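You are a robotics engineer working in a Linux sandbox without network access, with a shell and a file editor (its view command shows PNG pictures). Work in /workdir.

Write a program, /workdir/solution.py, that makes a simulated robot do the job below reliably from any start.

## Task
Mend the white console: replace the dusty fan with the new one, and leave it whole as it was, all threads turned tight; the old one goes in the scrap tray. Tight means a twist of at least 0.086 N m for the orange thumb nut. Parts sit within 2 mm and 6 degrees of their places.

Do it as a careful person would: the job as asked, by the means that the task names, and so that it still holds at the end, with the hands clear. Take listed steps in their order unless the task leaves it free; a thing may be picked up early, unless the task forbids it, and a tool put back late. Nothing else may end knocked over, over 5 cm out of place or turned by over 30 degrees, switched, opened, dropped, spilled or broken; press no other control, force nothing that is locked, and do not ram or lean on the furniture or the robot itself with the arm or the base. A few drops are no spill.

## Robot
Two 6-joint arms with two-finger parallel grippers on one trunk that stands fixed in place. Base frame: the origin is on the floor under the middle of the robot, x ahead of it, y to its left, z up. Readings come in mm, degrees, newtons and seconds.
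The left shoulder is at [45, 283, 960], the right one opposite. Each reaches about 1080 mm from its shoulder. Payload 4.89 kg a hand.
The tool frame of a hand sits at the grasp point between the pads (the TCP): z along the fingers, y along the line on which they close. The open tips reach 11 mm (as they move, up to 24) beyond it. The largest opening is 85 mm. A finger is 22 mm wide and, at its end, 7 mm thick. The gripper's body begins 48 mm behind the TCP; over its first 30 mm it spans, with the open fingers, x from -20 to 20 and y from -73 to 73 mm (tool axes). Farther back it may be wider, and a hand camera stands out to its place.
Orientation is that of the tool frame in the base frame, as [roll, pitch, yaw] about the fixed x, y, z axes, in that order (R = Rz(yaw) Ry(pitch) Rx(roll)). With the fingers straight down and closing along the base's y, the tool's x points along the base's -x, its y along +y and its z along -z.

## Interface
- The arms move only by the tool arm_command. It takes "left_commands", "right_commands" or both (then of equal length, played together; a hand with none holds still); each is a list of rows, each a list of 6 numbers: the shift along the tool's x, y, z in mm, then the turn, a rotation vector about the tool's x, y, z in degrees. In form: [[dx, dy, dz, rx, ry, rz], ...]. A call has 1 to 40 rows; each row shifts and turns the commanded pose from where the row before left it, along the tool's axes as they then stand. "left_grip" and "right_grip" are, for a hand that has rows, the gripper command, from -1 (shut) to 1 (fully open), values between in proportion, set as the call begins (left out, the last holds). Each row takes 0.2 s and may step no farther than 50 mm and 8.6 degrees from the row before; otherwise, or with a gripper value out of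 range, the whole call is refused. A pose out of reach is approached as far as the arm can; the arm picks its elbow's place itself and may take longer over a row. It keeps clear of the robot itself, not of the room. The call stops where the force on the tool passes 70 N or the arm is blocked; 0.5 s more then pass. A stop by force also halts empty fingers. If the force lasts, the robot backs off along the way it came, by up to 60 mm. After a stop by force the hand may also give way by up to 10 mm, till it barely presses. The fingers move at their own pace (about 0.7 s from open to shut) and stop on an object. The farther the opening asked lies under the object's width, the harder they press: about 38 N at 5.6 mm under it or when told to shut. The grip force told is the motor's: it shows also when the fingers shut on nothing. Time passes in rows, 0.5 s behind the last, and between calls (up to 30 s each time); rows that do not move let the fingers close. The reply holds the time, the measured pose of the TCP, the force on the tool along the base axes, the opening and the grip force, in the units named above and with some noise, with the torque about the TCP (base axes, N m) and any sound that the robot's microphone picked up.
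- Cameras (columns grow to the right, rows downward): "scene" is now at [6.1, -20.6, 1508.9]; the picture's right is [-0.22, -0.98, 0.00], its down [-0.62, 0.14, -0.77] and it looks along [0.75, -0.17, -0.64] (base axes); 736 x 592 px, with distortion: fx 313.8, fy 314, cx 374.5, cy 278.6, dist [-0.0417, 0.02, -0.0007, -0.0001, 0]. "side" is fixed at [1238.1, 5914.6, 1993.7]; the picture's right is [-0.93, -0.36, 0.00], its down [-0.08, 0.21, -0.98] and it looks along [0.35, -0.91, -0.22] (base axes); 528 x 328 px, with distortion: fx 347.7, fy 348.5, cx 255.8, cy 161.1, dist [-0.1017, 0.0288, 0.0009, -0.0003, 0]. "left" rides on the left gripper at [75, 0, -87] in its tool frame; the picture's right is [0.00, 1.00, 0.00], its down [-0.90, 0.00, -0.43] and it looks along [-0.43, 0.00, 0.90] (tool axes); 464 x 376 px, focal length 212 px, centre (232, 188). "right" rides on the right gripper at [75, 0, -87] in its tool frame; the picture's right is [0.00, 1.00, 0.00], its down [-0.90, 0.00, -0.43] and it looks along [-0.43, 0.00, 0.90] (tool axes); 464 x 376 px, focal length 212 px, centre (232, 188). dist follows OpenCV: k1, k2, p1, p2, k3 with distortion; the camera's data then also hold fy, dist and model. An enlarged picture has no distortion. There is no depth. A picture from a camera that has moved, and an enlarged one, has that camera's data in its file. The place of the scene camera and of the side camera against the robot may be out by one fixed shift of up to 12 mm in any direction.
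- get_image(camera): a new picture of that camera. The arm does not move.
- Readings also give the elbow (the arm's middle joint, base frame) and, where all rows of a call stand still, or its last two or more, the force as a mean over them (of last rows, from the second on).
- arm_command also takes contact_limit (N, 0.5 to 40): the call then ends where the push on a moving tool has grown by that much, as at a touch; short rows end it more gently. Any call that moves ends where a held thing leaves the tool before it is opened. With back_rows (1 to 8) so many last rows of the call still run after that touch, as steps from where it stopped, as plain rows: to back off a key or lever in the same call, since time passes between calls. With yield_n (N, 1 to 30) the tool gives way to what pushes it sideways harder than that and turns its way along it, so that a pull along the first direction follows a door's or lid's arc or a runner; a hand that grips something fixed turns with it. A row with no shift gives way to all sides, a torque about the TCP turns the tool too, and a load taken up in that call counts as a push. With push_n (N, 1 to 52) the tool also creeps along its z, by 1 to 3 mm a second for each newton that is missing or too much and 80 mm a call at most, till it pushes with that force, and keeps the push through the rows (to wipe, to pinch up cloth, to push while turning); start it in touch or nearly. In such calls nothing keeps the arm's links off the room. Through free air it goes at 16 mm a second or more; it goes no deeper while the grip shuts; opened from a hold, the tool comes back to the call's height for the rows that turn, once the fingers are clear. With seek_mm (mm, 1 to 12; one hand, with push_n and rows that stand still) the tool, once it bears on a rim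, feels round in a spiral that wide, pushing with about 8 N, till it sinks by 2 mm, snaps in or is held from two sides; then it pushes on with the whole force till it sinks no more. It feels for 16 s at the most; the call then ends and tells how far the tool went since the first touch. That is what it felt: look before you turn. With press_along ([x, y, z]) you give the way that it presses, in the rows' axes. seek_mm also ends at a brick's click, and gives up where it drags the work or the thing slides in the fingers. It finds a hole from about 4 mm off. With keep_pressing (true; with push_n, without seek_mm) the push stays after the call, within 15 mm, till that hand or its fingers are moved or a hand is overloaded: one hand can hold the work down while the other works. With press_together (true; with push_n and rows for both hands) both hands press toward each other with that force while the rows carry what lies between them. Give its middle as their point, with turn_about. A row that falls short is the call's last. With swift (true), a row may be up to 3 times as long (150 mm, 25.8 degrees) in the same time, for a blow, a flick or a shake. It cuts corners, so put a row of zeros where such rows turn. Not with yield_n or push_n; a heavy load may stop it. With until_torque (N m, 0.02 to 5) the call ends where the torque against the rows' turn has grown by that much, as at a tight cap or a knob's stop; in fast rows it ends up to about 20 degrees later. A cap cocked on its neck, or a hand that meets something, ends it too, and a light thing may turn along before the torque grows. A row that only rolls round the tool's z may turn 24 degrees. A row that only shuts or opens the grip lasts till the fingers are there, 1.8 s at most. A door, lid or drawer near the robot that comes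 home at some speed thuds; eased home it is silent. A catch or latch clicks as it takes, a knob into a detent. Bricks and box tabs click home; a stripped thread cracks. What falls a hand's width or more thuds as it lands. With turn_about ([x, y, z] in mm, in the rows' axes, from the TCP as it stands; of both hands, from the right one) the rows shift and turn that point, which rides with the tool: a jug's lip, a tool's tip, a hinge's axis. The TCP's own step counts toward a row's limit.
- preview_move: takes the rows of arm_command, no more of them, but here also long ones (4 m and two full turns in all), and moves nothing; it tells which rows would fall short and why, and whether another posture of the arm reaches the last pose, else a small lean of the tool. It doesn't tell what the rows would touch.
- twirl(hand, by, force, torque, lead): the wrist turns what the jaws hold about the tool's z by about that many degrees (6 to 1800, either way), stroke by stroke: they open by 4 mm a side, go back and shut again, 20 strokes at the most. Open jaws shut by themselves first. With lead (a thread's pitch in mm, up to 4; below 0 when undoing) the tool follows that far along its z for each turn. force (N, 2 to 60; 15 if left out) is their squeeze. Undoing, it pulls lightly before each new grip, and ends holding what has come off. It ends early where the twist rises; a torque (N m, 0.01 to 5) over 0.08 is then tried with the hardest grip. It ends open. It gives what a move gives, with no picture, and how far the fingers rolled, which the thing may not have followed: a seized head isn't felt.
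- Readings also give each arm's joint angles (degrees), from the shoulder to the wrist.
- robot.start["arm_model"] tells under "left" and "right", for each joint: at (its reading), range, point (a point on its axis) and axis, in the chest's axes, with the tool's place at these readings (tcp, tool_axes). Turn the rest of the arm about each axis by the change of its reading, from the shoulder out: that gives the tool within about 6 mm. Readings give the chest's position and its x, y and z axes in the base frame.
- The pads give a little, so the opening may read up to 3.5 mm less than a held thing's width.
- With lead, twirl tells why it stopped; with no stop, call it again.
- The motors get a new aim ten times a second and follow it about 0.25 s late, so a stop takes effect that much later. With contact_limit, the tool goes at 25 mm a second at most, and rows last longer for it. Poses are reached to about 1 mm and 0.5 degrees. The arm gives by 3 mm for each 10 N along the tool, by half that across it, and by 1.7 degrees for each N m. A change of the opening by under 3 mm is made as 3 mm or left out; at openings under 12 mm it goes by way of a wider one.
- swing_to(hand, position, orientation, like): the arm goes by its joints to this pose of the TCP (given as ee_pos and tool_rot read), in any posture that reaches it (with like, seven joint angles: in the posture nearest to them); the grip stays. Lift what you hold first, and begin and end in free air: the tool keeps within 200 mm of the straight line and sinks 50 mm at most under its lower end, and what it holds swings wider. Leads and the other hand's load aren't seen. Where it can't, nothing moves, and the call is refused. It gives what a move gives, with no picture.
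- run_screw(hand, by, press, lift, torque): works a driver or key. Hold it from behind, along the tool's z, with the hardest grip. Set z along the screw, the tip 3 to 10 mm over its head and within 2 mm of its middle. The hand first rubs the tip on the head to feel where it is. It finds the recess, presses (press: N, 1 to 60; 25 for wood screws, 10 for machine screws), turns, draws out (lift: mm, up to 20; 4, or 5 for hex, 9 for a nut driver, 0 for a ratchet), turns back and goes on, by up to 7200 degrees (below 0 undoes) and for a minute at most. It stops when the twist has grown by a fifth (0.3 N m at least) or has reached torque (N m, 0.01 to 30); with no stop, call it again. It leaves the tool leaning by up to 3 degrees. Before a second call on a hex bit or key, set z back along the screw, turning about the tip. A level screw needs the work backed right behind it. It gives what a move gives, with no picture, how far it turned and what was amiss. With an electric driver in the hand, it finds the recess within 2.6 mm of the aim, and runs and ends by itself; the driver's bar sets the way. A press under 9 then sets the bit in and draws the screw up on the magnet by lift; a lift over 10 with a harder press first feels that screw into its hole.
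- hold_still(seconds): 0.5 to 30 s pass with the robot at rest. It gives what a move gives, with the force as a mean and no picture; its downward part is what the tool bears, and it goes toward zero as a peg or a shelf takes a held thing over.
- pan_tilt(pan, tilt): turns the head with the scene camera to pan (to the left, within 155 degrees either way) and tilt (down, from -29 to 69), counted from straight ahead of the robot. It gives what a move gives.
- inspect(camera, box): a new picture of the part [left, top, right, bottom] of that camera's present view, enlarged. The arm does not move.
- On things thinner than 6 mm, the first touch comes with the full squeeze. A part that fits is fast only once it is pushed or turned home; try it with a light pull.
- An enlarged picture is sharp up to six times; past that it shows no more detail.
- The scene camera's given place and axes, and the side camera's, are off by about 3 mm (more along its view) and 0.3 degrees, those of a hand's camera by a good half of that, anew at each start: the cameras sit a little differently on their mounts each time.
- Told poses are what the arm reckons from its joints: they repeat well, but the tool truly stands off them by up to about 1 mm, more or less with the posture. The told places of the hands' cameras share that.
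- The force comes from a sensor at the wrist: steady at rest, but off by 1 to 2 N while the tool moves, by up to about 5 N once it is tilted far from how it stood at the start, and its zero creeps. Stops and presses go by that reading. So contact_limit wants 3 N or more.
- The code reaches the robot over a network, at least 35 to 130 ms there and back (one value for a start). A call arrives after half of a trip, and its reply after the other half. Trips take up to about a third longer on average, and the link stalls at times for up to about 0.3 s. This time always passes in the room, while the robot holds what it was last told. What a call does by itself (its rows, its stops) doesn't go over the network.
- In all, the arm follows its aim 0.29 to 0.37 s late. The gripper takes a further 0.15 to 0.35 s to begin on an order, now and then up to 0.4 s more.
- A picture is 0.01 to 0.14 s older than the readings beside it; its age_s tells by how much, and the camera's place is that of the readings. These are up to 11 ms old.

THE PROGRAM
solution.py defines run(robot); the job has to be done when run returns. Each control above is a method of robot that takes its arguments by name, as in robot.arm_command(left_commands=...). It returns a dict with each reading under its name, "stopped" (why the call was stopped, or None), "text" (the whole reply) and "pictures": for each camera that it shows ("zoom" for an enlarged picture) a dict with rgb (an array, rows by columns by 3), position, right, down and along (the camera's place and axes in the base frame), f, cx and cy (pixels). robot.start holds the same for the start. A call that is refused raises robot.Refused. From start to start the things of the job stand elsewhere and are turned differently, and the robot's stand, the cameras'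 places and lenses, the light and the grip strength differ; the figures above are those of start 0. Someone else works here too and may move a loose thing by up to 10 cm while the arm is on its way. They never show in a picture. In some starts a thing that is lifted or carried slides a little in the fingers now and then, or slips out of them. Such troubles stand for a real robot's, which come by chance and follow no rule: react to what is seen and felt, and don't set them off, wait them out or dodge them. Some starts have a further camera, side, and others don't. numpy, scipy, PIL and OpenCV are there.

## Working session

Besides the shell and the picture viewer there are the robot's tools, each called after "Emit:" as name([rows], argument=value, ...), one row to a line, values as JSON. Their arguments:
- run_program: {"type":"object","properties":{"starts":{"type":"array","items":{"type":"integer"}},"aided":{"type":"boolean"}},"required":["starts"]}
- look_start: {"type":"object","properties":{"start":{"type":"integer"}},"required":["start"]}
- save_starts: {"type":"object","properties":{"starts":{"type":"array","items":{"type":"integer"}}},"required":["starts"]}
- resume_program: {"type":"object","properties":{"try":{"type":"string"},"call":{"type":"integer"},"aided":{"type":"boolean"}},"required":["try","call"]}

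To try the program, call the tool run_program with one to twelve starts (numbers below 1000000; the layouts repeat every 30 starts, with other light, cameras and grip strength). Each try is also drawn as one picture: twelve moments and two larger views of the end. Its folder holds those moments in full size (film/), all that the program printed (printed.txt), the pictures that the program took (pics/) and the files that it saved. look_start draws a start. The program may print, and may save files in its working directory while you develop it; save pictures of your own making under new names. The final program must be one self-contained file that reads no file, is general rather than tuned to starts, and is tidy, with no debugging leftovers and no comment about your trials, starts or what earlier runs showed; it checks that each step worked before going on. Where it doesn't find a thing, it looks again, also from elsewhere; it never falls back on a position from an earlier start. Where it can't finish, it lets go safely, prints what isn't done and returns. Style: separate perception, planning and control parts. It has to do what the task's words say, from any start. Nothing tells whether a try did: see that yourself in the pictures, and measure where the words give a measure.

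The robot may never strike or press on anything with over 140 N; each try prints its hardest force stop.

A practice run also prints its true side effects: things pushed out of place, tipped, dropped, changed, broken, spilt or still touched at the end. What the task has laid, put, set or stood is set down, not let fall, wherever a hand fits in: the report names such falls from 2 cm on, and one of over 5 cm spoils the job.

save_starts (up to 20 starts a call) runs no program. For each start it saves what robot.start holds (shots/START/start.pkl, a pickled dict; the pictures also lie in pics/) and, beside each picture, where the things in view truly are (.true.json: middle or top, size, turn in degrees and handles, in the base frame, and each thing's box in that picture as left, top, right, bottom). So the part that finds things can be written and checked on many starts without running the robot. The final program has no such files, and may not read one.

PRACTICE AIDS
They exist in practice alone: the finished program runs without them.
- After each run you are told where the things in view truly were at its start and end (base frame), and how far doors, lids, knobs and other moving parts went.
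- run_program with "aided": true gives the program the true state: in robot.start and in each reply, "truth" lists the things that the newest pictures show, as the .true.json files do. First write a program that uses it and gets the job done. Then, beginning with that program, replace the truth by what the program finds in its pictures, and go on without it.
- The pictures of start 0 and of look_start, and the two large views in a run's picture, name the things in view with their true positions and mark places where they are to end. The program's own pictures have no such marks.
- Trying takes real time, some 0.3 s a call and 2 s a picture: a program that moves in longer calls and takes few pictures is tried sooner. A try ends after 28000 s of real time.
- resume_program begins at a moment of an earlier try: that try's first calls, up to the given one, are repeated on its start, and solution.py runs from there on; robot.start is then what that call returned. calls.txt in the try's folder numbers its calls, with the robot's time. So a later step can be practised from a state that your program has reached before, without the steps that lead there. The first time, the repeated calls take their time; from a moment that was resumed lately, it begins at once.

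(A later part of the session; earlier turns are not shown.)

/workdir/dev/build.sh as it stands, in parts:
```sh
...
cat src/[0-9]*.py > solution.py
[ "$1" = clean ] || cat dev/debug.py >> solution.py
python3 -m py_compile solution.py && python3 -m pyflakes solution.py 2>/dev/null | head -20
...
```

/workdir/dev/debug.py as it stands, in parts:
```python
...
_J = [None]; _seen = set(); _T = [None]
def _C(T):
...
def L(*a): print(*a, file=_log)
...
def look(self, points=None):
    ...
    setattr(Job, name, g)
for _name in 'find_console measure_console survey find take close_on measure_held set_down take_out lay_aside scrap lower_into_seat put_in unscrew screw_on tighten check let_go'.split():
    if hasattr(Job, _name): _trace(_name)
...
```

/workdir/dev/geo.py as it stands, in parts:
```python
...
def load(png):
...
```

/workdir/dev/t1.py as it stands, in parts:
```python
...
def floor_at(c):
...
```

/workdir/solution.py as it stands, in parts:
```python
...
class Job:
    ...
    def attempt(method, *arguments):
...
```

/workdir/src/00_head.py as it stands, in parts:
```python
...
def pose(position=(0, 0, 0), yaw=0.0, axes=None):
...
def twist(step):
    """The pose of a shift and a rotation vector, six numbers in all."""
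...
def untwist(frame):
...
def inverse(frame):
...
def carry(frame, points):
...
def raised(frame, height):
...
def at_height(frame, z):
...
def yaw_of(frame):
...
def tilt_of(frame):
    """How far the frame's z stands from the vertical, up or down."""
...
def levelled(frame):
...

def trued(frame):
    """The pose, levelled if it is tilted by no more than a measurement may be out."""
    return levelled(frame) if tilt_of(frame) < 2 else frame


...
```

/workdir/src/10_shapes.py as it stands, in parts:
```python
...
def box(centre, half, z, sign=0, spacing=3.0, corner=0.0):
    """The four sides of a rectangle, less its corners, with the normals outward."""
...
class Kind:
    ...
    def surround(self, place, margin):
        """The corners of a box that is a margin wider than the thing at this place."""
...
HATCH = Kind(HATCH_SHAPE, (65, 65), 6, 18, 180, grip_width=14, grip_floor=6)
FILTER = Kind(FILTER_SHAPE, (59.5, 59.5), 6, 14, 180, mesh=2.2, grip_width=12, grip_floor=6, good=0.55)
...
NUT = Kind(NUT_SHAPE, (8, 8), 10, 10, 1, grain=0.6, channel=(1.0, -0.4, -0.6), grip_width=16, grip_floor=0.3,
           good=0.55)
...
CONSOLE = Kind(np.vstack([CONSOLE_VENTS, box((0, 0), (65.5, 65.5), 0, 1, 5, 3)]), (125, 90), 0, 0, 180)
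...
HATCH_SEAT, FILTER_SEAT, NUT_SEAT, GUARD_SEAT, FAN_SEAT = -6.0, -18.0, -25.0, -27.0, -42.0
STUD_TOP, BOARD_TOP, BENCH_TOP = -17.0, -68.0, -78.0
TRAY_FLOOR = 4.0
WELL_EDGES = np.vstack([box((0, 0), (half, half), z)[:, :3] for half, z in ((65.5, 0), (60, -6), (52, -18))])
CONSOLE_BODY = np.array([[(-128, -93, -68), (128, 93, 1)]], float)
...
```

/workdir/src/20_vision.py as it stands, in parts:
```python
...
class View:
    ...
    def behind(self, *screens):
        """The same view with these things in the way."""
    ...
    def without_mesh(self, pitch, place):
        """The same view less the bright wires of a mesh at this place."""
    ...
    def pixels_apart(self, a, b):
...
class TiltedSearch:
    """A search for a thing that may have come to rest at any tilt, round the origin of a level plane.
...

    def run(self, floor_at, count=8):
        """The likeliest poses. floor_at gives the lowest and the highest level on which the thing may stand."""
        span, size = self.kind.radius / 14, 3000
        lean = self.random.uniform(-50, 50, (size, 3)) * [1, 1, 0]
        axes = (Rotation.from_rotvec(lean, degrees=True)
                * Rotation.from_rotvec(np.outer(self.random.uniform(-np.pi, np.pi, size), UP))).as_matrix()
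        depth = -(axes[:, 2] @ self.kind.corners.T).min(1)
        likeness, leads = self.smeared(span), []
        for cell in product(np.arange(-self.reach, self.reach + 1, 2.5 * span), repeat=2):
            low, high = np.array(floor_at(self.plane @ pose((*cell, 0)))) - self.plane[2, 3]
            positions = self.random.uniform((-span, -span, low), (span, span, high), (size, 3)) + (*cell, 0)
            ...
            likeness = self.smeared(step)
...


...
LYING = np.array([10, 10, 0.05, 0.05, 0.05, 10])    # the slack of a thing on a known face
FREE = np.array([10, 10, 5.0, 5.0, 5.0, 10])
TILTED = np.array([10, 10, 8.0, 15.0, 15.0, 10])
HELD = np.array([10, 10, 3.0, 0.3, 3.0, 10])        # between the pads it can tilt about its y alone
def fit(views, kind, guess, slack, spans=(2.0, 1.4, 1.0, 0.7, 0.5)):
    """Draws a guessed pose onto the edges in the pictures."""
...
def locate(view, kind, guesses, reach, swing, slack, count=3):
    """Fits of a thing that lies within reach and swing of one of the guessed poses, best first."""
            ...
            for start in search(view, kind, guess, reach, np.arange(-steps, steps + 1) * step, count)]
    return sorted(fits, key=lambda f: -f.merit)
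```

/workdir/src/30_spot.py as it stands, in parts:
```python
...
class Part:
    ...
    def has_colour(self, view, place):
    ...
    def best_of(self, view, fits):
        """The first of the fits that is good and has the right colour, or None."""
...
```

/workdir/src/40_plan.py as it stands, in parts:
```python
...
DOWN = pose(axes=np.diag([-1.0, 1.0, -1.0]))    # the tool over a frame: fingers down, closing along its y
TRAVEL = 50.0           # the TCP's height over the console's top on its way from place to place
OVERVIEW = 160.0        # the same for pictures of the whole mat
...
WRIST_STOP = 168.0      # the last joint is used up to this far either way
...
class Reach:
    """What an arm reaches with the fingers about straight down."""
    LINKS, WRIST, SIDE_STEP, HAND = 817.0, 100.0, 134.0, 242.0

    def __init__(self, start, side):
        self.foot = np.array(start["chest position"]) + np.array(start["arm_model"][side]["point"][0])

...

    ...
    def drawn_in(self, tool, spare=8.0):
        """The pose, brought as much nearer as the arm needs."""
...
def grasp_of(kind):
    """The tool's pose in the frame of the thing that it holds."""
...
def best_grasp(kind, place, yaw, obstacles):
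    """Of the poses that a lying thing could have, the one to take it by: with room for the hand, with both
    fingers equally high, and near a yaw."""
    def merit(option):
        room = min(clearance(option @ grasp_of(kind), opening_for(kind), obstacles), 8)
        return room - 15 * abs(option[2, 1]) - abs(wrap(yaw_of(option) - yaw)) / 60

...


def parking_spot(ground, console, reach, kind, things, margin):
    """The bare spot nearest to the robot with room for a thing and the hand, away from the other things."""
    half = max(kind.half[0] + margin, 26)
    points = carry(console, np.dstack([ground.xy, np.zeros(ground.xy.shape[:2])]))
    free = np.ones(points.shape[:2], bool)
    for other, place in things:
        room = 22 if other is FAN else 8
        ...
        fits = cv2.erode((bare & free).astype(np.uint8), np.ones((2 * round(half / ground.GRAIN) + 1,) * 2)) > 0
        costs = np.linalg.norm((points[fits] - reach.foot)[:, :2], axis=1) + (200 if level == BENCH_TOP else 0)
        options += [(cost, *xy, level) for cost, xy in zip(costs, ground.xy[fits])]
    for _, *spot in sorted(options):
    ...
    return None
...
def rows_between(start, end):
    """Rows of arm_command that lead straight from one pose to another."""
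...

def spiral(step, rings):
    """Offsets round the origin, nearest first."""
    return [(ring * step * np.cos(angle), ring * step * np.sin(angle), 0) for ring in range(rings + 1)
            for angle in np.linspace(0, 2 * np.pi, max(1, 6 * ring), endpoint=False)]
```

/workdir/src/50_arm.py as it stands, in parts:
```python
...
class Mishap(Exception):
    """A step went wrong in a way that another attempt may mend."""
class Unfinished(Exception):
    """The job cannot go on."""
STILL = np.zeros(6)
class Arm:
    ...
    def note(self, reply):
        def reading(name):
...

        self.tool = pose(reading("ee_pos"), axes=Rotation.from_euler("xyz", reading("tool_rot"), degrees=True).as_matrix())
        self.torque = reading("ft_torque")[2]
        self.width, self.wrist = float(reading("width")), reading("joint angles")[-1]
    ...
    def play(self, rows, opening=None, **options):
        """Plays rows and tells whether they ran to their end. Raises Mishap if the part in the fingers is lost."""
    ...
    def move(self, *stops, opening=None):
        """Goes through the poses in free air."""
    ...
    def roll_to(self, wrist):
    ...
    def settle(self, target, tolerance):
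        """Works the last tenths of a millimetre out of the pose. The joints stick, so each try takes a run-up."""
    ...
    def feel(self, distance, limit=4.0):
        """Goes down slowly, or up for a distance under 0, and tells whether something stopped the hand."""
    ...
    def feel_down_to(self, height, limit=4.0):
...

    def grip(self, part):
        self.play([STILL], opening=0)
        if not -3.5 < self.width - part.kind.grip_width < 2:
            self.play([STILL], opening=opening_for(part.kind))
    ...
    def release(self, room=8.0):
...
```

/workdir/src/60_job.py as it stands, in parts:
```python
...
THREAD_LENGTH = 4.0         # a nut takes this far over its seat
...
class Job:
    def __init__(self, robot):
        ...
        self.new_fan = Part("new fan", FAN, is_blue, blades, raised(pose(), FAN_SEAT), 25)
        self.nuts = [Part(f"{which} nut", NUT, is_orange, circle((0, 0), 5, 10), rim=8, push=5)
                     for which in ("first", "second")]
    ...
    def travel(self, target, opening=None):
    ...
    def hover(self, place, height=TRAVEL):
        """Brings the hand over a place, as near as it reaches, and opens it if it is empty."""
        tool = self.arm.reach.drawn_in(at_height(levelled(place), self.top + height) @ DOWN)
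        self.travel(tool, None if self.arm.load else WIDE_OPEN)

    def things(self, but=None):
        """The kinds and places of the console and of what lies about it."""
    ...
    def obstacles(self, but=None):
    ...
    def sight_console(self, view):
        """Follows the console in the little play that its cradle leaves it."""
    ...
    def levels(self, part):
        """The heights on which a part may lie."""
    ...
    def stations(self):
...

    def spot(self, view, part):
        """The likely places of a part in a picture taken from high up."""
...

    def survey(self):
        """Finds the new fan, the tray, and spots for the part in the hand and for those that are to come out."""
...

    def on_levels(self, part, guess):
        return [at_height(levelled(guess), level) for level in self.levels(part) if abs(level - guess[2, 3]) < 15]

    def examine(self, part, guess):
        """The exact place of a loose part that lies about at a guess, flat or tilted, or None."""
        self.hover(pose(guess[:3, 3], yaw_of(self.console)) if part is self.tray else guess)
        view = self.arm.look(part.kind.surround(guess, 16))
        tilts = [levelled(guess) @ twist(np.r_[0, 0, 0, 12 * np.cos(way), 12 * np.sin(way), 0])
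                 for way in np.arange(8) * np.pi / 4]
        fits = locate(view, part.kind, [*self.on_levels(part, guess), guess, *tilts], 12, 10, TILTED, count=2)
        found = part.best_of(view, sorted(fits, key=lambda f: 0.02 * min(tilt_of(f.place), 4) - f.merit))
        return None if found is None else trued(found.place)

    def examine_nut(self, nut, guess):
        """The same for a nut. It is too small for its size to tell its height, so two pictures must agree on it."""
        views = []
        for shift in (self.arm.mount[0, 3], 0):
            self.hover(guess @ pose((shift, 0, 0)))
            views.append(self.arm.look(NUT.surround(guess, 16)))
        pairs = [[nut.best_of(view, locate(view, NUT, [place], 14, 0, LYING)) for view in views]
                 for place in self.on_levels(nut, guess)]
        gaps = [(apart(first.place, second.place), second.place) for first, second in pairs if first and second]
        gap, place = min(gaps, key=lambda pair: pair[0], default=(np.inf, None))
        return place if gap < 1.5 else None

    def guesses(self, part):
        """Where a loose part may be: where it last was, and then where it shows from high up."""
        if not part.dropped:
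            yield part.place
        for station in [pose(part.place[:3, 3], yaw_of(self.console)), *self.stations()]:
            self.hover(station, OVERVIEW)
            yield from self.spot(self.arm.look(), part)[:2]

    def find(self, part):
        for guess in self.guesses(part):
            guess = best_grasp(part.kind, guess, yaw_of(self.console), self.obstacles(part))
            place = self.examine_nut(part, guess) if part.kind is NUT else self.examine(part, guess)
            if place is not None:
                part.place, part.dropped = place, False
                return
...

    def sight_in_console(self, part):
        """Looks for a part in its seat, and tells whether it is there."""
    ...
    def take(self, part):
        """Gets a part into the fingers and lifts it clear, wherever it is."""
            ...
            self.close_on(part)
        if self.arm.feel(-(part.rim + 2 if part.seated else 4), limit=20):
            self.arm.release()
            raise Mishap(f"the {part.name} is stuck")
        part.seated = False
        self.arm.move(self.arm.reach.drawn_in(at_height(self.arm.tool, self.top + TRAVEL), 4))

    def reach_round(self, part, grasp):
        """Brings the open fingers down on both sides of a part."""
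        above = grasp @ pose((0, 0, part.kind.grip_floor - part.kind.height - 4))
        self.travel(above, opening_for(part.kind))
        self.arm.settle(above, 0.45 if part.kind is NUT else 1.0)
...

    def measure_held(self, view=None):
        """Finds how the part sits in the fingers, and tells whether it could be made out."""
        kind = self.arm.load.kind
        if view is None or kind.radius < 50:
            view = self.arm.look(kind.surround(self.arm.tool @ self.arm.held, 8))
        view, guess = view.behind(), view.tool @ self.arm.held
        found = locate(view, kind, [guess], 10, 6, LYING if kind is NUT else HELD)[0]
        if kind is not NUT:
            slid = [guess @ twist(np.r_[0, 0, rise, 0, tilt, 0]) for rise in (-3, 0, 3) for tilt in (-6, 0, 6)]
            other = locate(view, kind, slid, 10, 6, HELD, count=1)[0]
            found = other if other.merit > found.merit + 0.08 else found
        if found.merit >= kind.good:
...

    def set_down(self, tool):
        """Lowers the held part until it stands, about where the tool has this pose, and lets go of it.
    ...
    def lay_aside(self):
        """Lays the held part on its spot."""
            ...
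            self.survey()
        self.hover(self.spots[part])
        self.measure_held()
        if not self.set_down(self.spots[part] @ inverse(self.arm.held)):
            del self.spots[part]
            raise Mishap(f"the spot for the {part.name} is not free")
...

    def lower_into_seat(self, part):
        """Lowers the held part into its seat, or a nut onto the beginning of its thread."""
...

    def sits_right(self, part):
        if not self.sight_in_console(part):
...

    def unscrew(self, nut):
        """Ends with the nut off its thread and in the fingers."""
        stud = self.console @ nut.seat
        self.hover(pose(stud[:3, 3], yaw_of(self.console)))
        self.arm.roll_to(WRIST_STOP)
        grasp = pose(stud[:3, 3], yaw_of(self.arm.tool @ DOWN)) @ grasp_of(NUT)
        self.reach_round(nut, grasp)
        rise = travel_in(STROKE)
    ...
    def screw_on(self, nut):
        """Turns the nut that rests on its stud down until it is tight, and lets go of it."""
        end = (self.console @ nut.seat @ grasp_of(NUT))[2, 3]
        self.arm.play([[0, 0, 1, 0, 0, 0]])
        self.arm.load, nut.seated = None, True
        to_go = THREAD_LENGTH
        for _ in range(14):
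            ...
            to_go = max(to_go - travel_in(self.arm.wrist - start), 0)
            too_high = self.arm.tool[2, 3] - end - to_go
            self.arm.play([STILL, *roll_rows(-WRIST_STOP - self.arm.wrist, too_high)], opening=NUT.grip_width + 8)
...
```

```bash
cd /workdir && cp -r src dev/src_bak_a && python3 - <<'EOF'
import re
def sub(path, old, new):
    s=open(path).read()
    assert s.count(old)==1,(path,old,s.count(old))
    open(path,'w').write(s.replace(old,new))

sub('src/00_head.py','''def trued(frame):
    """The pose, levelled if it is tilted by no more than a measurement may be out."""
    return levelled(frame) if tilt_of(frame) < 2 else frame''','''def trued(frame, limit=2.0):
    """The pose, levelled if it is tilted by no more than a measurement may be out."""
    return levelled(frame) if tilt_of(frame) < limit else frame''')

sub('src/20_vision.py','def run(self, floor_at, count=8):','def run(self, floor_at):')
sub('src/20_vision.py','''    return sorted(fits, key=lambda f: -f.merit)
''','''    return sorted(fits, key=lambda f: -f.merit)


def locate_tilted(view, kind, plane, reach, floor_at):
    """Fits of a thing that lies at any tilt within reach of a level plane's origin."""
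    view = view.without_mesh(kind.mesh, plane)
    return [fit([view], kind, start, TILTED, spans=(3.0, 2.0, 1.4, 1.0, 0.7, 0.5))
            for start in TiltedSearch(view, kind, plane, reach).run(floor_at)]


def locate_in_both(views, kind, guesses):
    """Fits of a thing near one of the guessed poses to pictures from two sides, which tell its height well."""
    swing, slack = (0, LYING) if kind is NUT else (10, TILTED)
    leads = [found for view in views for found in locate(view, kind, guesses, 14, swing, slack, count=2)[:8]]
    views = [view.without_mesh(kind.mesh, guesses[0]) for view in views]
    return [fit(views, kind, lead.place, FREE if kind is NUT else TILTED) for lead in leads]


def locate_held(view, kind, guess):
    """The fit of a thing between the pads, where it may have slid down or tilted since the guess, or None."""
    def strayed(found):
        return np.abs(untwist(inverse(guess) @ found.place)).sum()

    slid = [guess @ twist(np.r_[0, 0, -drop, 0, tilt, 0]) for drop in (0, 3, 6) for tilt in (0, -6, 6)]
    fits = [found for found in locate(view, kind, slid, 10, 6, HELD, count=2)
            if found.merit >= kind.good and abs((inverse(view.tool) @ found.place)[1, 3]) < 1.2]
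    return max(fits, key=lambda found: found.merit - 0.006 * strayed(found), default=None)
''')

sub('src/40_plan.py','''    LINKS, WRIST, SIDE_STEP, HAND = 817.0, 100.0, 134.0, 242.0
''','''    LINKS, WRIST, SIDE_STEP, HAND = 817.0, 100.0, 134.0, 242.0
    NEAREST = 330.0     # any nearer to its foot, the arm may meet the trunk
''')
sub('src/40_plan.py','''    """Of the poses that a lying thing could have, the one to take it by: with room for the hand, with both
    fingers equally high, and near a yaw."""''','''    """Of the poses that a lying thing could have, the one to take it by: with room for the hand, with both
    fingers equally high, with the camera on the high side, and near a yaw."""''')
sub('src/40_plan.py','room - 15 * abs(option[2, 1]) - abs(','room - 15 * abs(option[2, 1]) - 4 * option[2, 0] - abs(')
sub('src/40_plan.py','"""The bare spot nearest to the robot with room for a thing and the hand, away from the other things."""',
 '"""A bare spot near the console with room for a thing and the hand, away from the other things."""')
sub('src/40_plan.py','''    free = np.ones(points.shape[:2], bool)
''','''    out = np.linalg.norm((points - reach.foot)[..., :2], axis=-1)
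    free = np.ones(points.shape[:2], bool)
''')
sub('src/40_plan.py','''        costs = np.linalg.norm((points[fits] - reach.foot)[:, :2], axis=1) + (200 if level == BENCH_TOP else 0)
''','''        fits &= out > reach.NEAREST
        costs = np.linalg.norm(ground.xy[fits], axis=1) + 0.4 * out[fits] + (200 if level == BENCH_TOP else 0)
''')
s=open('src/40_plan.py').read()
s=s[:s.index('\n\ndef spiral')]
open('src/40_plan.py','w').write(s.rstrip('\n')+'\n\n\n')

sub('src/50_arm.py','''        self.tool = pose(reading("ee_pos"), axes=Rotation.from_euler("xyz", reading("tool_rot"), degrees=True).as_matrix())
''','''        axes = Rotation.from_euler("xyz", reading("tool_rot"), degrees=True).as_matrix()
        self.tool = pose(reading("ee_pos"), axes=axes)
''')
sub('src/50_arm.py','''    def grip(self, part):
        self.play([STILL], opening=0)
''','''    def seek(self, push):
        """Feels round for the held part's way in and pushes it home. Tells whether it is guided now."""
        self.play([STILL] * 2, push_n=push, seek_mm=3)
        return "two sides" in (self.stopped or "")

    def grip(self, part):
        """Closes the fingers in two goes, so that they meet the part gently."""
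        self.play([STILL], opening=part.kind.grip_width + 1.5)
        self.play([STILL], opening=0)
''')

J='src/60_job.py'
sub(J,'''        """Brings the hand over a place, as near as it reaches, and opens it if it is empty."""
        tool = self.arm.reach.drawn_in(at_height(levelled(place), self.top + height) @ DOWN)
''','''        """Brings the hand over a place and facing it, as near as it reaches, and opens it if it is empty."""
        place = trued(place, 12)
        distance = (self.top + height + tilt_of(place) - place[2, 3]) / place[2, 2]
        tool = self.arm.reach.drawn_in(place @ pose((0, 0, distance)) @ DOWN)
''')
s=open(J).read()
a=s.index('    def spot(self, view, part):'); b=s.index('    def survey(self):')
s=s[:a]+'''    def floor_at(self, place):
        """The lowest and the highest level on which a fallen thing may stand at a place."""
        u, v = np.abs(carry(inverse(self.console), place[:3, 3])[:2])
        if max(u, v) < WELL_HALF:
            return self.top + FAN_SEAT, self.top
        if u < CONSOLE.half[0] and v < CONSOLE.half[1]:
            return self.top + FILTER_SEAT, self.top
        return self.top + BENCH_TOP, self.top + BOARD_TOP + 8

    def spot(self, view, part, tilted=False):
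        """The likely places of a part in a picture taken from high up."""
        below = pose(view.camera[:3, 3] + 90 * view.camera[:3, 2], yaw_of(self.console))
        fits = locate(view, part.kind, [at_height(below, level) for level in self.levels(part)], 260, 180, FREE)
        if tilted and part.kind is not NUT:
            fits += locate_tilted(view, part.kind, at_height(levelled(view.tool), self.top - 30), 120, self.floor_at)
        places = [other.place for other in self.nuts if part.kind is NUT and other is not part]
        known = len(places)
        for found in sorted(fits, key=lambda f: -f.merit):
            if (found.merit > part.kind.good - 0.2 and part.has_colour(view, found.place)
                    and all(view.pixels_apart(found.place, place) > 8 for place in places)):
                places.append(found.place)
        return places[known:]

'''+s[b:]
a=s.index('    def on_levels(self, part, guess):'); b=s.index('    def sight_in_console(self, part):')
s=s[:a]+'''    def examine(self, part, guess):
        """The exact place of a loose part that lies about at a guess, flat or tilted, or None."""
        facing, views = pose(guess[:3, 3], yaw_of(self.console)) if part is self.tray else guess, []
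        for shift in (self.arm.mount[0, 3], 0):
            self.hover(facing @ pose((shift, 0, 0)))
            views.append(self.arm.look(part.kind.surround(guess, 16)))
        guesses = [at_height(levelled(guess), level) for level in self.levels(part) if abs(level - guess[2, 3]) < 15]
        guesses += [guess]
        if part.kind is not NUT:
            guesses += [guess @ twist(np.r_[0, 0, 0, 12 * np.cos(way), 12 * np.sin(way), 0])
                        for way in np.arange(6) * np.pi / 3]
        if part.kind in (HATCH, FILTER):
            guesses += [guess @ pose(yaw=90)]   # their outlines are square
        fits = locate_in_both(views, part.kind, guesses)
        found = part.best_of(views[-1], sorted(fits, key=lambda f: 0.02 * min(tilt_of(f.place), 4) - f.merit))
        return None if found is None else trued(found.place)

    def guesses(self, part):
        """Where a loose part may be: where it last was, and then where it shows from high up."""
        if not part.dropped:
            yield part.place
        last = pose(part.place[:3, 3], yaw_of(self.console))
        for station in [last, *[last @ pose((x, y, 0)) for x, y in ((90, 0), (-90, 0), (0, -80), (0, 80))],
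                        *self.stations()]:
            self.hover(station, OVERVIEW)
            yield from self.spot(self.arm.look(), part, tilted=True)[:2]

    def find(self, part):
        for guess in self.guesses(part):
            place = self.examine(part, best_grasp(part.kind, guess, yaw_of(self.console), self.obstacles(part)))
            if place is not None:
                part.place, part.dropped = place, False
                return
        raise Unfinished(f"the {part.name} is not to be seen")

'''+s[b:]
a=s.index('    def measure_held(self, view=None):'); b=s.index('    def set_down(self, tool):')
s=s[:a]+'''    def measure_held(self, view=None):
        """Finds how the part sits in the fingers, and tells whether it could be made out."""
        kind = self.arm.load.kind
        if view is None or kind.radius < 50:
            view = self.arm.look(kind.surround(self.arm.tool @ self.arm.held, 8))
        found = locate_held(view.behind(), kind, view.tool @ self.arm.held)
        if found is not None:
            self.arm.held = inverse(view.tool) @ found.place
        return found is not None

'''+s[b:]
a=s.index('    def lower_into_seat(self, part):'); b=s.index('    def sits_right(self, part):')
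s=s[:a]+'''    def lower_over_seat(self, part):
        """Lowers the held part over its seat until it bears, and gives the tool's height for it to be home."""
        self.travel(at_height(self.console @ part.seat @ inverse(self.arm.held), self.top + TRAVEL))
        view = self.arm.look()
        if part.kind is not NUT and not self.measure_held(view):
            raise Mishap(f"the {part.name} is not to be made out in the fingers")
        self.sight_console(view)
        tool = self.console @ part.seat @ inverse(self.arm.held)
        self.arm.move(raised(tool, part.rim + 8))
        self.arm.settle(raised(tool, part.rim + 8), 0.4)
        self.arm.feel_down_to(tool[2, 3] - 6)
        return tool[2, 3]

    def put_in(self, part):
        if self.arm.load:
            self.lay_aside()    # after a setback, begin with a fresh hold
        self.take(part)
        home = self.lower_over_seat(part)
        if part.kind is NUT:
            if not self.arm.seek(part.push):
                raise Mishap(f"the {part.name} does not go onto its stud")
            self.screw_on(part)
        else:
            if self.arm.tool[2, 3] > home + 2:
                self.arm.seek(part.push)
            self.arm.feel_down_to(home - 3 - 0.4 * part.push, part.push)
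            if self.arm.tool[2, 3] > home + 2:
                raise Mishap(f"the {part.name} does not go into its seat")
            self.arm.release()
            part.seated = True
        if not self.sits_right(part):
            raise Mishap(f"the {part.name} does not sit right")

'''+s[b:]
open(J,'w').write(s)
sub(J,'''        self.hover(self.spots[part])
        self.measure_held()
''','''        self.hover(self.spots[part])
        if part.kind is not NUT:
            self.measure_held()
''')
sub(J,'''        part.seated = False
        self.arm.move(self.arm.reach.drawn_in(at_height(self.arm.tool, self.top + TRAVEL), 4))
''','''        part.seated = False
        height = max(self.top + TRAVEL, self.arm.tool[2, 3] + 10)
        self.arm.move(self.arm.reach.drawn_in(at_height(self.arm.tool, height), 4))
        if tilt_of(self.arm.tool @ self.arm.held) > 3:
            level = levelled(self.arm.tool @ self.arm.held) @ inverse(self.arm.held)
            self.arm.move(self.arm.reach.drawn_in(at_height(level, height), 4))
''')
sub(J,'''    def unscrew(self, nut):
        """Ends with the nut off its thread and in the fingers."""
        stud = self.console @ nut.seat
        self.hover(pose(stud[:3, 3], yaw_of(self.console)))
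        self.arm.roll_to(WRIST_STOP)
        grasp = pose(stud[:3, 3], yaw_of(self.arm.tool @ DOWN)) @ grasp_of(NUT)
''','''    def wind_up(self, nut, wrist):
        """Rolls the hand to an angle of its wrist, and gives the grasp at that angle for the nut in its seat."""
        self.arm.roll_to(wrist)
        return pose((self.console @ nut.seat)[:3, 3], yaw_of(self.arm.tool @ DOWN)) @ grasp_of(NUT)

    def unscrew(self, nut):
        """Ends with the nut off its thread and in the fingers."""
        self.hover(self.console @ nut.seat)
        grasp = self.wind_up(nut, WRIST_STOP)
''')
sub(J,'''        """Turns the nut that rests on its stud down until it is tight, and lets go of it."""
        end = (self.console @ nut.seat @ grasp_of(NUT))[2, 3]
        self.arm.play([[0, 0, 1, 0, 0, 0]])
        self.arm.load, nut.seated = None, True
''','''        """Takes a new hold of the nut that rests on its stud, turns it down until it is tight, and lets go of it."""
        self.arm.release()
        nut.seated, nut.place = True, self.console @ nut.seat
        grasp = self.wind_up(nut, -WRIST_STOP)
        self.arm.move(raised(grasp, THREAD_LENGTH))
        self.arm.settle(raised(grasp, THREAD_LENGTH), 0.45)
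        self.arm.grip(nut)
        self.arm.feel(6)
        self.arm.play([[0, 0, 1, 0, 0, 0]])
        self.arm.load = None
''')
sub(J,'too_high = self.arm.tool[2, 3] - end - to_go','too_high = self.arm.tool[2, 3] - grasp[2, 3] - to_go')
sub(J,'rim=8, push=5)','rim=8, push=6)')
sub('src/10_shapes.py','''WELL_EDGES = np.vstack([box((0, 0), (half, half), z)[:, :3] for half, z in ((65.5, 0), (60, -6), (52, -18))])''',
'''WELL_HALF = 52.0
WELL_EDGES = np.vstack([box((0, 0), (half, half), z)[:, :3] for half, z in ((65.5, 0), (60, -6), (WELL_HALF, -18))])''')
sub('dev/debug.py',"lower_into_seat put_in","lower_over_seat examine put_in")
EOF
tail -c 200 src/20_vision.py | cat -A | tail -4; head -3 src/30_spot.py; dev/build.sh
```

```text
D, count=2)$
            if found.merit >= kind.good and abs((inverse(view.tool) @ found.place)[1, 3]) < 1.2]$
    return max(fits, key=lambda found: found.merit - 0.006 * strayed(found), default=None)$
# ======================================================================================================
# Perception: finding things from afar
# ======================================================================================================
1552 solution.py
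```

```bash
cd /workdir && python3 - <<'EOF'
def sub(path, old, new):
    s=open(path).read()
    assert s.count(old)==1,(path,old,s.count(old))
    open(path,'w').write(s.replace(old,new))
sub('src/20_vision.py','''FREE = np.array([10, 10, 5.0, 5.0, 5.0, 10])
''','''UPRIGHT = np.array([10, 10, 5.0, 0.05, 0.05, 10])
FREE = np.array([10, 10, 5.0, 5.0, 5.0, 10])
''')
sub('src/20_vision.py','lead.place, FREE if kind is NUT','lead.place, UPRIGHT if kind is NUT')
EOF
cat > dev/build.sh <<'EOF'
#!/bin/sh
cd /workdir
python3 - <<'PY'
import glob
open('solution.py','w').write('\n\n\n'.join(open(f).read().strip('\n') for f in sorted(glob.glob('src/[0-9]*.py')))+'\n')
PY
[ "$1" = clean ] || cat dev/debug.py >> solution.py
python3 -m py_compile solution.py && python3 -m pyflakes solution.py 2>/dev/null | head -20
awk 'length>120 && !/^# ----/ {print FILENAME": "FNR" too long"}' src/*.py
wc -l solution.py
EOF
cat >> dev/debug.py <<'EOF'
def _true(name, near=None):
    c = [x for x in _T[0] if name in x['name'] and 'centre' in x]
    if not c: return 'unseen'
    near = _J[0].arm.tool if near is None else near
    x = min(c, key=lambda x: np.hypot(*(np.array(x['centre'][:2]) - near[:2, 3])))
    return '%s tilt %s' % (_C(pose((*x['centre'][:2], x['foot_top_z'][0]), x.get('yaw') or 0)), x.get('tilt'))
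_TN = {'hatch': 'fan hatch', 'dust filter': 'dust filter', 'guard': 'fan guard', 'new fan': 'new fan', 'dusty fan': 'dusty fan', 'first nut': 'thumb nut', 'second nut': 'thumb nut', 'scrap tray': 'scrap tray'}
EOF
cat > dev/ex/seekall.py <<'EOF'
def _EXPERIMENT(job):
    arm=job.arm
    def trial(part,offs):
        job.attempt(job.take,part); seat=part.seat
        for off in offs:
            part.seat=seat@pose((*off[:2],0),off[2])
            try:
                home=job.lower_over_seat(part)
                print(part.name,off,'bears at %.1f'%(arm.tool[2,3]-home),_true(_TN[part.name]))
                if arm.tool[2,3]>home+2:
                    t=_t[0]; arm.seek(part.push)
                    print('    seek %.0fs at %.1f'%(_t[0]-t,arm.tool[2,3]-home),_true(_TN[part.name]),(arm.stopped or '')[30:130])
                arm.feel(-(part.rim+2),40)
            except Mishap as e:
                print('mishap',e); part.seat=seat; job.attempt(job.take,part)
        part.seat=seat
        job.attempt(job.put_in,part)
    offs=[(0,0,0),(1.4,0,0),(0,-1.4,0),(-1.5,1.5,0),(0,0,1.5)]
    trial(job.new_fan,offs); trial(job.guard,offs)
    for nut in job.nuts[::-1]: job.attempt(job.put_in,nut)
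    trial(job.filter,offs); trial(job.hatch,offs)
EOF
python3 dev/resume.py 020_start13 8 dev/ex/seekall.py
```

```text
1562 solution.py
try 020_start13 call 153
```

Emit:
resume_program(try="020_start13", call=153, aided=true)

```text
start 13: the program ran to its end; ended at 1049 s after 463 calls; force stops 0; side effects: none; picture: runs/023_start13/film.png
truly, at the start (base frame, mm): new fan middle [520.0, 134.0, 757.0], turned 48.0 degrees; fan hatch middle [746.0, -4.0, 821.0], turned -45.0 degrees; scrap top [661.0, 216.0, 754.0], turned -45.0 degrees; white console middle [746.0, -4.0, 784.0], turned -45.0 degrees; scrap tray middle [661.0, 216.0, 762.0], turned -45.0 degrees; yellow small plug middle [569.0, 358.0, 749.0], turned 135.0 degrees; blue flat plug middle [548.0, 391.0, 749.0], turned 135.0 degrees; console work board middle [767.0, 18.0, 749.0], turned -45.0 degrees; purple small plug middle [513.0, 410.0, 749.0], turned 135.0 degrees; red flat plug middle [493.0, 443.0, 749.0], turned 135.0 degrees; yellow lead middle [669.0, 458.0, 747.0]; green small plug middle [459.0, 463.0, 749.0], turned 135.0 degrees; blue lead middle [649.0, 492.0, 747.0]
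truly, at the end (base frame, mm): new fan middle [746.0, -5.0, 783.0], turned 46.0 degrees; fan hatch middle [746.0, -5.0, 821.0], turned -45.0 degrees; scrap top [661.0, 216.0, 754.0], turned -45.0 degrees; white console middle [746.0, -5.0, 784.0], turned -45.0 degrees; console work board middle [767.0, 18.0, 749.0], turned -45.0 degrees; scrap tray middle [661.0, 216.0, 762.0], turned -45.0 degrees; console leaflet middle [1046.0, 167.0, 873.0], turned -38.0 degrees; green lead middle [559.0, 563.0, 747.0]; green small plug middle [459.0, 463.0, 749.0], turned 135.0 degrees
 -0.1 [ -0.23  -0.04 -26.65] y0.09 t0.12 tilt 0
guard (1.4, 0, 0) bears at 8.4 [  1.04   0.66 -17.69] y0.05 t0.12 tilt 0
    seek 6s at -0.1 [  1.04  -0.74 -26.69] y0.05 t0.12 tilt 0  it sank and bears again, or is held from two sides; the commanded pose is now the measured one
guard (0, -1.4, 0) bears at 9.4 [  0.32  -1.46 -17.77] y0.08 t0.12 tilt 2
    seek 18s at -0.7 [  1.02  -0.73 -26.76] y0.08 t0.12 tilt 1 
guard (-1.5, 1.5, 0) bears at 8.4 [ -0.88   1.09 -18.57] y0.04 t0.13 tilt 0
    seek 18s at -0.3 [ -0.18   0.4  -26.57] y0.04 t0.13 tilt 0 
guard (0, 0, 1.5) bears at -0.2 [ -0.01   0.67 -26.72] y1.09 t0.11 tilt 0
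dust filter (0, 0, 0) bears at 0.7 [  0.17  -0.3  -17.32] y0.06 t0.13 tilt 0
dust filter (1.4, 0, 0) bears at 12.1 [ 2.08 -0.09 -6.4 ] y0.07 t0.18 tilt 1
    seek 4s at 6.4 [  3.52  -0.06 -17.39] y0.07 t0.18 tilt 6  it sank and bears again, or is held from two sides; the commanded pose is now the measured one
dust filter (0, -1.4, 0) bears at 11.8 [ 0.24 -1.45 -7.43] y0.10 t0.15 tilt 1
    seek 6s at -0.4 [  0.26  -0.02 -17.43] y0.10 t0.15 tilt 0  it sank and bears again, or is held from two sides; the commanded pose is now the measured one
dust filter (-1.5, 1.5, 0) bears at 12.8 [-1.27  2.28 -6.5 ] y0.08 t0.13 tilt 0
    seek 4s at 6.5 [  0.15   3.72 -17.5 ] y0.08 t0.13 tilt 6  it sank and bears again, or is held from two sides; the commanded pose is now the measured one
dust filter (0, 0, 1.5) bears at 12.5 [ 0.38  0.31 -5.44] y2.09 t0.14 tilt 0
    seek 5s at 0.7 [  0.39   0.33 -17.44] y-0.91 t0.14 tilt 0  it sank and bears again, or is held from two sides; the commanded pose is now the measured one
hatch (0, 0, 0) bears at 4.6 [ 0.46  0.77 -1.57] y0.07 t0.12 tilt 1
    seek 9s at 0.0 [-0.25  0.07 -5.57] y0.07 t0.12 tilt 0  it sank and bears again, or is held from two sides; the commanded pose is now the measured one
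mishap the arm did not get to where it was sent
hatch (0, -1.4, 0) bears at 5.1 [-0.33 -2.04 -2.51] y0.06 t0.12 tilt 2
    seek 4s at -0.1 [ 0.37  0.09 -5.51] y0.06 t0.12 tilt 0  it sank and bears again, or is held from two sides; the commanded pose is now the measured one
mishap the arm did not get to where it was sent
hatch (0, 0, 1.5) bears at 6.3 [ 0.18 -0.04 -0.52] y1.05 t0.12 tilt 1
    seek 3s at 0.2 [ 0.18 -0.03 -5.52] y0.05 t0.12 tilt 0  it sank and bears again, or is held from two sides; the commanded pose is now the measured one
Setback: the arm did not get to where it was sent.
time 1048.5 calls 616 views 71
```

```bash
cd /workdir && cut -c1-150 runs/023_start13/printed.txt | head -12; dev/full 023_start13 'put_in second nut' 'put_in first nut' 170 | grep -v "TRUE \(fan\|new\|dus\)" | head -70; grep -n -B6 -A3 '!! lower' runs/023_start13/log.txt | cut -c1-250 | head -30
```

```text
new fan (0, 0, 0) bears at 1.0 [  0.24   1.36 -41.3 ] y90.07 t0.12 tilt 1
new fan (1.4, 0, 0) bears at 15.4 [  0.32  -0.33 -26.55] y90.06 t0.17 tilt 0
    seek 18s at 0.1 [  0.29  -0.3  -41.55] y89.06 t0.17 tilt 0 
new fan (0, -1.4, 0) bears at 0.1 [ -0.05  -0.31 -41.75] y90.05 t0.26 tilt 0
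new fan (-1.5, 1.5, 0) bears at 23.3 [ -1.08   1.24 -18.86] y90.07 t0.18 tilt 0
    seek 4s at -0.1 [ -0.42   0.58 -41.86] y90.07 t0.18 tilt 0  it sank and bears again, or is held from two sides; the commanded pose is now the meas
new fan (0, 0, 1.5) bears at 14.3 [  0.06  -0.21 -28.12] y91.09 t0.23 tilt 1
    seek 19s at -0.4 [ -0.7   -0.89 -42.12] y90.09 t0.23 tilt 0 
guard (0, 0, 0) bears at -0.1 [ -0.23  -0.04 -26.65] y0.09 t0.12 tilt 0
guard (1.4, 0, 0) bears at 8.4 [  1.04   0.66 -17.69] y0.05 t0.12 tilt 0
    seek 6s at -0.1 [  1.04  -0.74 -26.69] y0.05 t0.12 tilt 0  it sank and bears again, or is held from two sides; the commanded pose is now the measu
guard (0, -1.4, 0) bears at 9.4 [  0.32  -1.46 -17.77] y0.08 t0.12 tilt 2
put_in second nut t547 #318
take second nut t547 #318
find second nut t547 #318
examine second nut t547 #318
  #319 t550  n3 {'t_grip': 1.0} [-100.78  -34.74   51.15] y-0.12 t0.17 j73 F [-0.9, 0.3, -1.4] Tz -0.02 w 84.7 0.1 
  #321 t551  n2 {'t_grip': 1.0} [-175.23  -35.33   50.2 ] y-0.12 t0.12 j79 F [0.0, 0.4, -0.4] Tz -0.02 w 84.7 0.1 
    fit v40 NUT [-176.24  -34.31  -63.94] y-1.33 t0.11 vs guess [-0.02  0.88 14.    0.   -0.   -1.33] q [0.92, 0.86, 0.84, 0.42] seen 0.57 0.1s
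    fit v41 NUT [-178.17  -34.38  -63.94] y-6.89 t0.11 vs guess [-1.95  0.81 14.   -0.    0.   -6.89] q [0.94, 0.92, 0.91, 0.36] seen 0.78 0.1s
close_on second nut t551 #322
  #323 t553  n2 {'t_grip': -0.36} [-176.99  -34.34  -30.09] y0.38 t0.25 j78 F [-0.3, 0.8, -0.6] Tz 0.0 w 26.8 0.0 
  #324 t554  n3 {} [-176.92  -34.56  -29.69] y-0.12 t0.25 j79 F [-0.4, 0.9, -1.1] Tz -0.02 w 26.8 0.2 
  #325 t556  n3 {} [-176.92  -34.41  -29.69] y-0.22 t0.33 j79 F [-0.6, 0.4, -0.8] Tz 0.0 w 26.8 0.2 
  #326 t557  n3 {} [-176.78  -34.56  -29.59] y0.18 t0.33 j78 F [0.5, 0.3, -0.2] Tz -0.02 w 26.8 0.0 
  #327 t558  n4 {'_limit': 6} [-176.29  -34.74  -43.39] y0.08 t0.33 j78 F [-0.2, 0.3, -0.5] Tz -0.02 w 26.8 0.1 
  #328 t560  n1 {'t_grip': -0.59} [-176.22  -34.67  -43.49] y0.08 t0.33 j78 F [0.2, 0.7, 1.8] Tz -0.01 w 18.1 0.1 
  #329 t561  n1 {'t_grip': -1.0} [-176.29  -34.88  -43.49] y0.08 t0.21 j78 F [-0.5, 0.0, 3.6] Tz -0.02 w 16.0 34.7 
      TRUE orange thumb nut [-175.95  -34.06  -66.49] y-47.92 t0.11 tilt 3 {}
    held [ 0.05  0.    0.04 -0.1  -0.   -0.08]
  #330 t562  n2 {'_limit': 20} [-176.36  -35.1   -40.59] y0.08 t0.33 j78 F [-0.3, 0.5, -1.0] Tz -0.03 w 16.0 35.2 
      TRUE orange thumb nut [-176.66  -34.78  -63.49] y-47.92 t0.11 tilt 3 {}
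  #331 t563  n2 {} [-176.08  -35.05   50.41] y0.08 t0.33 j78 F [0.0, 0.9, -1.7] Tz 0.0 w 16.0 35.0 
      TRUE orange thumb nut [-175.89  -34.23   27.51] y-47.92 t0.11 tilt 3 {}
lower_over_seat second nut t563 #331
  #332 t565  n5 {} [24.87 24.68 48.87] y0.08 t0.11 j66 F [0.0, 0.6, -0.9] Tz -0.01 w 16.0 35.1 
      TRUE orange thumb nut [25.56 24.73 25.47] y-47.92 t0.11 tilt 2 {}
    fit v42 CONSOLE [ 0.08  0.1  -0.14] y-0.02 t0.07 vs guess [ 0.08  0.1  -0.14 -0.01  0.07 -0.02] q [1.0] seen 0.38 0.0s
  #334 t566  n1 {} [24.1  25.14 17.34] y0.09 t0.17 j66 F [-0.6, 0.7, -0.6] Tz 0.01 w 16.0 34.6 
      TRUE orange thumb nut [24.74 25.4  -5.36] y-47.91 t0.12 tilt 2 {}
  #335 t567  n3 {} [24.73 25.21 17.14] y0.09 t0.17 j66 F [0.0, 0.7, -0.8] Tz -0.02 w 16.0 35.0 
  #336 t569  n6 {'_limit': 4.0} [24.88 24.96  1.94] y0.09 t0.13 j66 F [0.2, 0.8, -0.6] Tz -0.03 w 16.0 34.6 stopped in row 6 touch
      TRUE orange thumb nut [ 24.75  25.43 -20.36] y-47.91 t0.12 tilt 0 {}
  #337 t574  n2 {'push_n': 6, 'eek_mm': 3} [24.88 25.1   1.84] y0.09 t0.13 j66 F [-1.2, 0.6, 1.2] Tz 0.0 w 16.0 34.5 stopped in row 2 it sank and bears again, or is held 
screw_on second nut t574 #337
  #338 t575  n1 {'t_grip': -0.44} [24.95 25.03  1.84] y0.09 t0.13 j66 F [-0.3, 0.9, 0.2] Tz 0.0 w 24.3 0.0 
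  #339 t577  n10 {} [24.88 25.1   1.54] y-126.01 t0.12 j-168 F [-0.2, 0.9, -0.8] Tz 0.0 w 24.3 0.1 
  #340 t578  n1 {} [24.74 25.1   4.74] y-126.21 t0.12 j-168 F [-0.5, 0.6, -0.7] Tz -0.01 w 24.3 0.1 
  #341 t580  n1 {'t_grip': -0.59} [24.81 25.02  4.84] y-126.21 t0.12 j-168 F [-0.3, 0.7, -0.7] Tz 0.0 w 17.7 0.0 
  #342 t581  n1 {'t_grip': -1.0} [24.81 25.02  4.84] y-126.21 t0.12 j-168 F [-0.5, 0.5, -0.6] Tz 0.01 w 15.6 34.7 
  #343 t582  n2 {'_limit': 4.0} [24.81 25.02  4.84] y-126.21 t0.12 j-168 F [-0.1, 0.5, -0.2] Tz 0.0 w 15.6 35.3 stopped in row 2 touch
      TRUE orange thumb nut [ 24.75  25.43 -20.36] y-48.91 t0.12 tilt 0 {}
  #344 t583  n1 {} [24.81 25.02  4.84] y-126.21 t0.12 j-168 F [-0.7, 0.8, 1.5] Tz 0.0 w 15.6 35.0 
  #345 t586  n15 {'torque': 0.06, 't_grip': -1.0} [24.81 25.17  3.94] y-102.21 t0.15 j168 F [0.0, 0.4, -0.3] Tz -0.01 w 15.6 34.6 
      TRUE orange thumb nut [ 24.75  25.43 -21.36] y-24.91 t0.12 tilt 0 {}
  #346 t590  n15 {'t_grip': -0.44} [24.67 25.03  3.44] y-126.01 t0.16 j-168 F [-0.2, 1.1, -0.8] Tz -0.01 w 24.3 0.0 
  #347 t598  n16 {'torque': 0.06, 't_grip': -1.0} [24.81 24.75  3.04] y-102.11 t0.12 j168 F [0.3, 0.7, -2.5] Tz -0.03 w 15.6 34.7 
      TRUE orange thumb nut [ 24.75  25.43 -21.36] y2.09 t0.12 tilt 0 {}
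  #348 t602  n15 {'t_grip': -0.44} [24.95 24.89  3.54] y-126.41 t0.12 j-168 F [0.3, 0.6, -0.8] Tz 0.0 w 24.3 0.0 
  #349 t607  n15 {'torque': 0.06, 't_grip': -1.0} [24.88 25.1   3.04] y-102.21 t0.15 j168 F [-0.2, 1.5, -0.7] Tz -0.02 w 16.0 35.1 
      TRUE orange thumb nut [ 24.75  25.43 -22.36] y26.09 t0.12 tilt 0 {}
  #350 t612  n15 {'t_grip': -0.44} [25.31 25.24  3.64] y-126.51 t0.18 j-168 F [-1.0, 0.9, -0.7] Tz 0.01 w 23.6 0.1 
  #351 t617  n15 {'torque': 0.06, 't_grip': -1.0} [24.88 25.38  2.94] y-102.01 t0.09 j168 F [2.0, -0.7, -0.5] Tz -0.02 w 14.8 35.2 
      TRUE orange thumb nut [ 24.75  25.43 -23.36] y53.09 t0.12 tilt 0 {}
  #352 t621  n15 {'t_grip': -0.44} [24.88 24.82  2.44] y-126.01 t0.06 j-168 F [0.2, -0.4, -0.5] Tz -0.02 w 23.9 0.1 
      TRUE orange thumb nut [ 24.75  25.43 -22.36] y54.09 t0.12 tilt 0 {}
  #353 t626  n16 {'torque': 0.06, 't_grip': -1.0} [24.88 24.82  1.84] y-102.41 t0.22 j168 F [0.0, 0.9, -0.8] Tz 0.0 w 16.0 34.7 
      TRUE orange thumb nut [ 24.75  25.43 -23.36] y77.09 t0.12 tilt 0 {}
  #354 t631  n16 {'t_grip': -0.44} [25.17 25.1   2.34] y-126.01 t0.28 j-168 F [-0.1, 0.8, -0.7] Tz 0.01 w 23.9 0.1 
  #355 t636  n16 {'torque': 0.06, 't_grip': -1.0} [25.02 25.24  1.74] y-102.41 t0.10 j168 F [0.4, 0.5, -0.3] Tz -0.01 w 14.8 34.6 
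      TRUE orange thumb nut [ 24.75  25.43 -24.36] y101.09 t0.12 tilt 0 {}
  #356 t640  n16 {'t_grip': -0.44} [25.17 25.24  2.14] y-126.21 t0.04 j-168 F [-0.5, 0.2, -0.6] Tz -0.02 w 23.9 0.1 
  #357 t644  n15 {'torque': 0.06, 't_grip': -1.0} [24.88 24.82  1.84] y81.99 t0.12 j-16 F [0.5, -0.1, -0.5] Tz -0.08 w 16.0 35.0 stopped in row 8 the torque grew by the a
      TRUE orange thumb nut [ 24.75  25.43 -24.36] y-50.91 t0.12 tilt 0 {}
  #358 t647  n8 {'t_grip': -0.44} [25.1  24.75 -0.06] y-126.11 t0.18 j-168 F [-0.3, 0.2, -0.3] Tz 0.01 w 23.9 0.0 
tighten  t647 #358
  #359 t648  n4 {} [25.1  24.75 -0.16] y-126.11 t0.18 j-168 F [-0.1, -0.2, -0.2] Tz 0.01 w 23.9 0.1 
  #360 t650  n1 {'t_grip': -1.0} [24.88 24.82 -0.16] y-126.01 t0.04 j-168 F [-0.3, 0.5, -0.9] Tz 0.04 w 15.2 35.0 
  #361 t651  n3 {} [24.81 24.89 -0.16] y-131.81 t0.15 j-162 F [0.7, 1.4, -0.8] Tz 0.02 w 15.2 35.0 
      TRUE orange thumb nut [ 24.75  25.43 -24.36] y-57.91 t0.12 tilt 0 {}
  #362 t652  n3 {} [24.81 24.89 -0.16] y-137.81 t0.06 j-156 F [-0.5, -0.2, -0.2] Tz 0.01 w 15.2 34.3 
      TRUE orange thumb nut [ 24.75  25.43 -24.36] y-63.91 t0.12 tilt 0 {}
846-  #566 t981  n3 {'_limit': 40} [-1.71 -0.21 26.43] y0.17 t0.45 j66 F [3.2, 3.5, -16.5] Tz 0.1 w 14.1 34.2 
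847-lower_over_seat hatch t981 #566
848-  #567 t982  n1 {} [ 0.21 -0.63 58.03] y0.17 t0.39 j66 F [0.0, 0.0, -2.0] Tz -0.01 w 14.1 34.9  heard: pop
849-      TRUE fan hatch [ 1.18  0.01 25.43] y0.07 t0.12 tilt 0 {}
850-  #568 t983  n3 {} [-0.14 -0.41 57.83] y0.27 t0.25 j66 F [-0.4, 0.6, -2.4] Tz 0.0 w 14.1 35.1 
851-      TRUE fan hatch [ 1.18  0.01 25.43] y0.07 t0.12 tilt 0 {}
852:!! lower_over_seat Mishap the arm did not get to where it was sent
853-take hatch t983 #568
854-lower_over_seat hatch t983 #568
855-  #569 t984  n1 {} [-1.21 -1.6  50.03] y-0.33 t0.25 j67 F [0.3, 0.5, -1.5] Tz 0.01 w 14.1 34.3 
--
870-  #575 t993  n2 {'push_n': 25, 'eek_mm': 3} [-1.24 -0.33 26.09] y0.06 t0.56 j66 F [-0.1, -0.2, 0.6] Tz 0.01 w 14.1 34.9 stopped in row 2 it sank and bears again, or is held from two sides the right tool went since the first touch: [1.1, 0.9, -3.5
871-  #576 t994  n3 {'_limit': 40} [-1.24 -0.33 26.09] y0.06 t0.47 j66 F [3.1, 1.6, -17.2] Tz -0.01 w 14.1 34.7 
872-lower_over_seat hatch t994 #576
873-  #577 t995  n1 {} [-2.22  1.3  58.1 ] y0.06 t0.53 j67 F [-0.7, 0.5, -2.3] Tz -0.01 w 14.1 35.1  heard: pop
874-      TRUE fan hatch [-1.03  1.43 26.5 ] y0.06 t0.12 tilt 0 {}
875-  #578 t996  n3 {} [-2.22  1.3  57.6 ] y0.06 t0.56 j67 F [-0.3, 0.5, -2.0] Tz 0.0 w 14.1 35.1 
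876:!! lower_over_seat Mishap the arm did not get to where it was sent
877-take hatch t996 #578
878-lower_over_seat hatch t996 #578
879-  #579 t997  n1 {} [-1.16 -1.02 49.89] y1.76 t0.56 j65 F [0.3, 0.9, -1.4] Tz 0.02 w 14.1 34.3 
```

```bash
cd /workdir && python3 - <<'EOF'
def sub(path, old, new):
    s=open(path).read()
    assert s.count(old)==1,(path,old,s.count(old))
    open(path,'w').write(s.replace(old,new))
sub('src/60_job.py','if self.arm.feel(-(part.rim + 2 if part.seated else 4), limit=20):','if self.arm.feel(-(part.rim + 0.4 * part.push if part.seated else 4), limit=15 + part.push):')
EOF
cat > dev/ex/drop_base.py <<'EOF'
def _drop(job, part, u, v, moving=0):
    """let go of the part at (u, v) of the console, from the carry height"""
    arm = job.arm
    job.attempt(job.take, part)
    at = job.console @ pose((u, v, 0))
    if moving:
        job.hover(at @ pose((-moving * 110, 0, 0)))
        rows = rows_between(arm.tool, pose(job.console[:3, 0] * moving * 150) @ arm.tool)
        try: arm.play(rows, opening=part.kind.grip_width + 25)
        except Mishap: pass
    else:
        job.hover(at); arm.play([STILL] * 3, opening=part.kind.grip_width + 20)
    arm.load = None; part.place = arm.tool @ arm.held; part.dropped = True; part.seated = False
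    arm.play([STILL] * 5, opening=85); arm.look()
    t = _t[0]; c = _calls[0]; n = _n[0]
    print('DROP', part.name, u, v, moving, '->', _true(_TN[part.name])); L('DROP', part.name, u, v, _true(_TN[part.name]))
    job.attempt(job.take, part)
    ok = part.kind is NUT or job.measure_held()
    print('    back in %.0fs, %d calls, views %d-%d' % (_t[0] - t, _calls[0] - c, n, _n[0]), ok, untwist(grasp_of(part.kind) @ arm.held), _true(_TN[part.name]))
EOF
cat > dev/drop.sh <<'EOF'
#!/bin/sh
# drop.sh RUN STEP 'part expr' '[(u,v,moving),...]'
cd /workdir
cp dev/ex/drop_base.py dev/ex/drop.py
cat >> dev/ex/drop.py <<PY
def _EXPERIMENT(job):
    print('tray', _C(job.tray.place), 'fan', _C(job.new_fan.place))
    for a in $4: _drop(job, $3, *a)
    job.attempt(job.lay_aside)
PY
python3 dev/resume.py $1 $2 dev/ex/drop.py
EOF
chmod +x dev/drop.sh; dev/drop.sh 020_start13 2 job.hatch '[(-40,0,0),(-100,0,0),(-135,0,0),(-160,-20,0),(-175,0,-1),(-190,-60,0),(-220,0,0),(135,0,1),(160,-30,0),(20,30,0)]'
```

```text
1562 solution.py
try 020_start13 call 21
```

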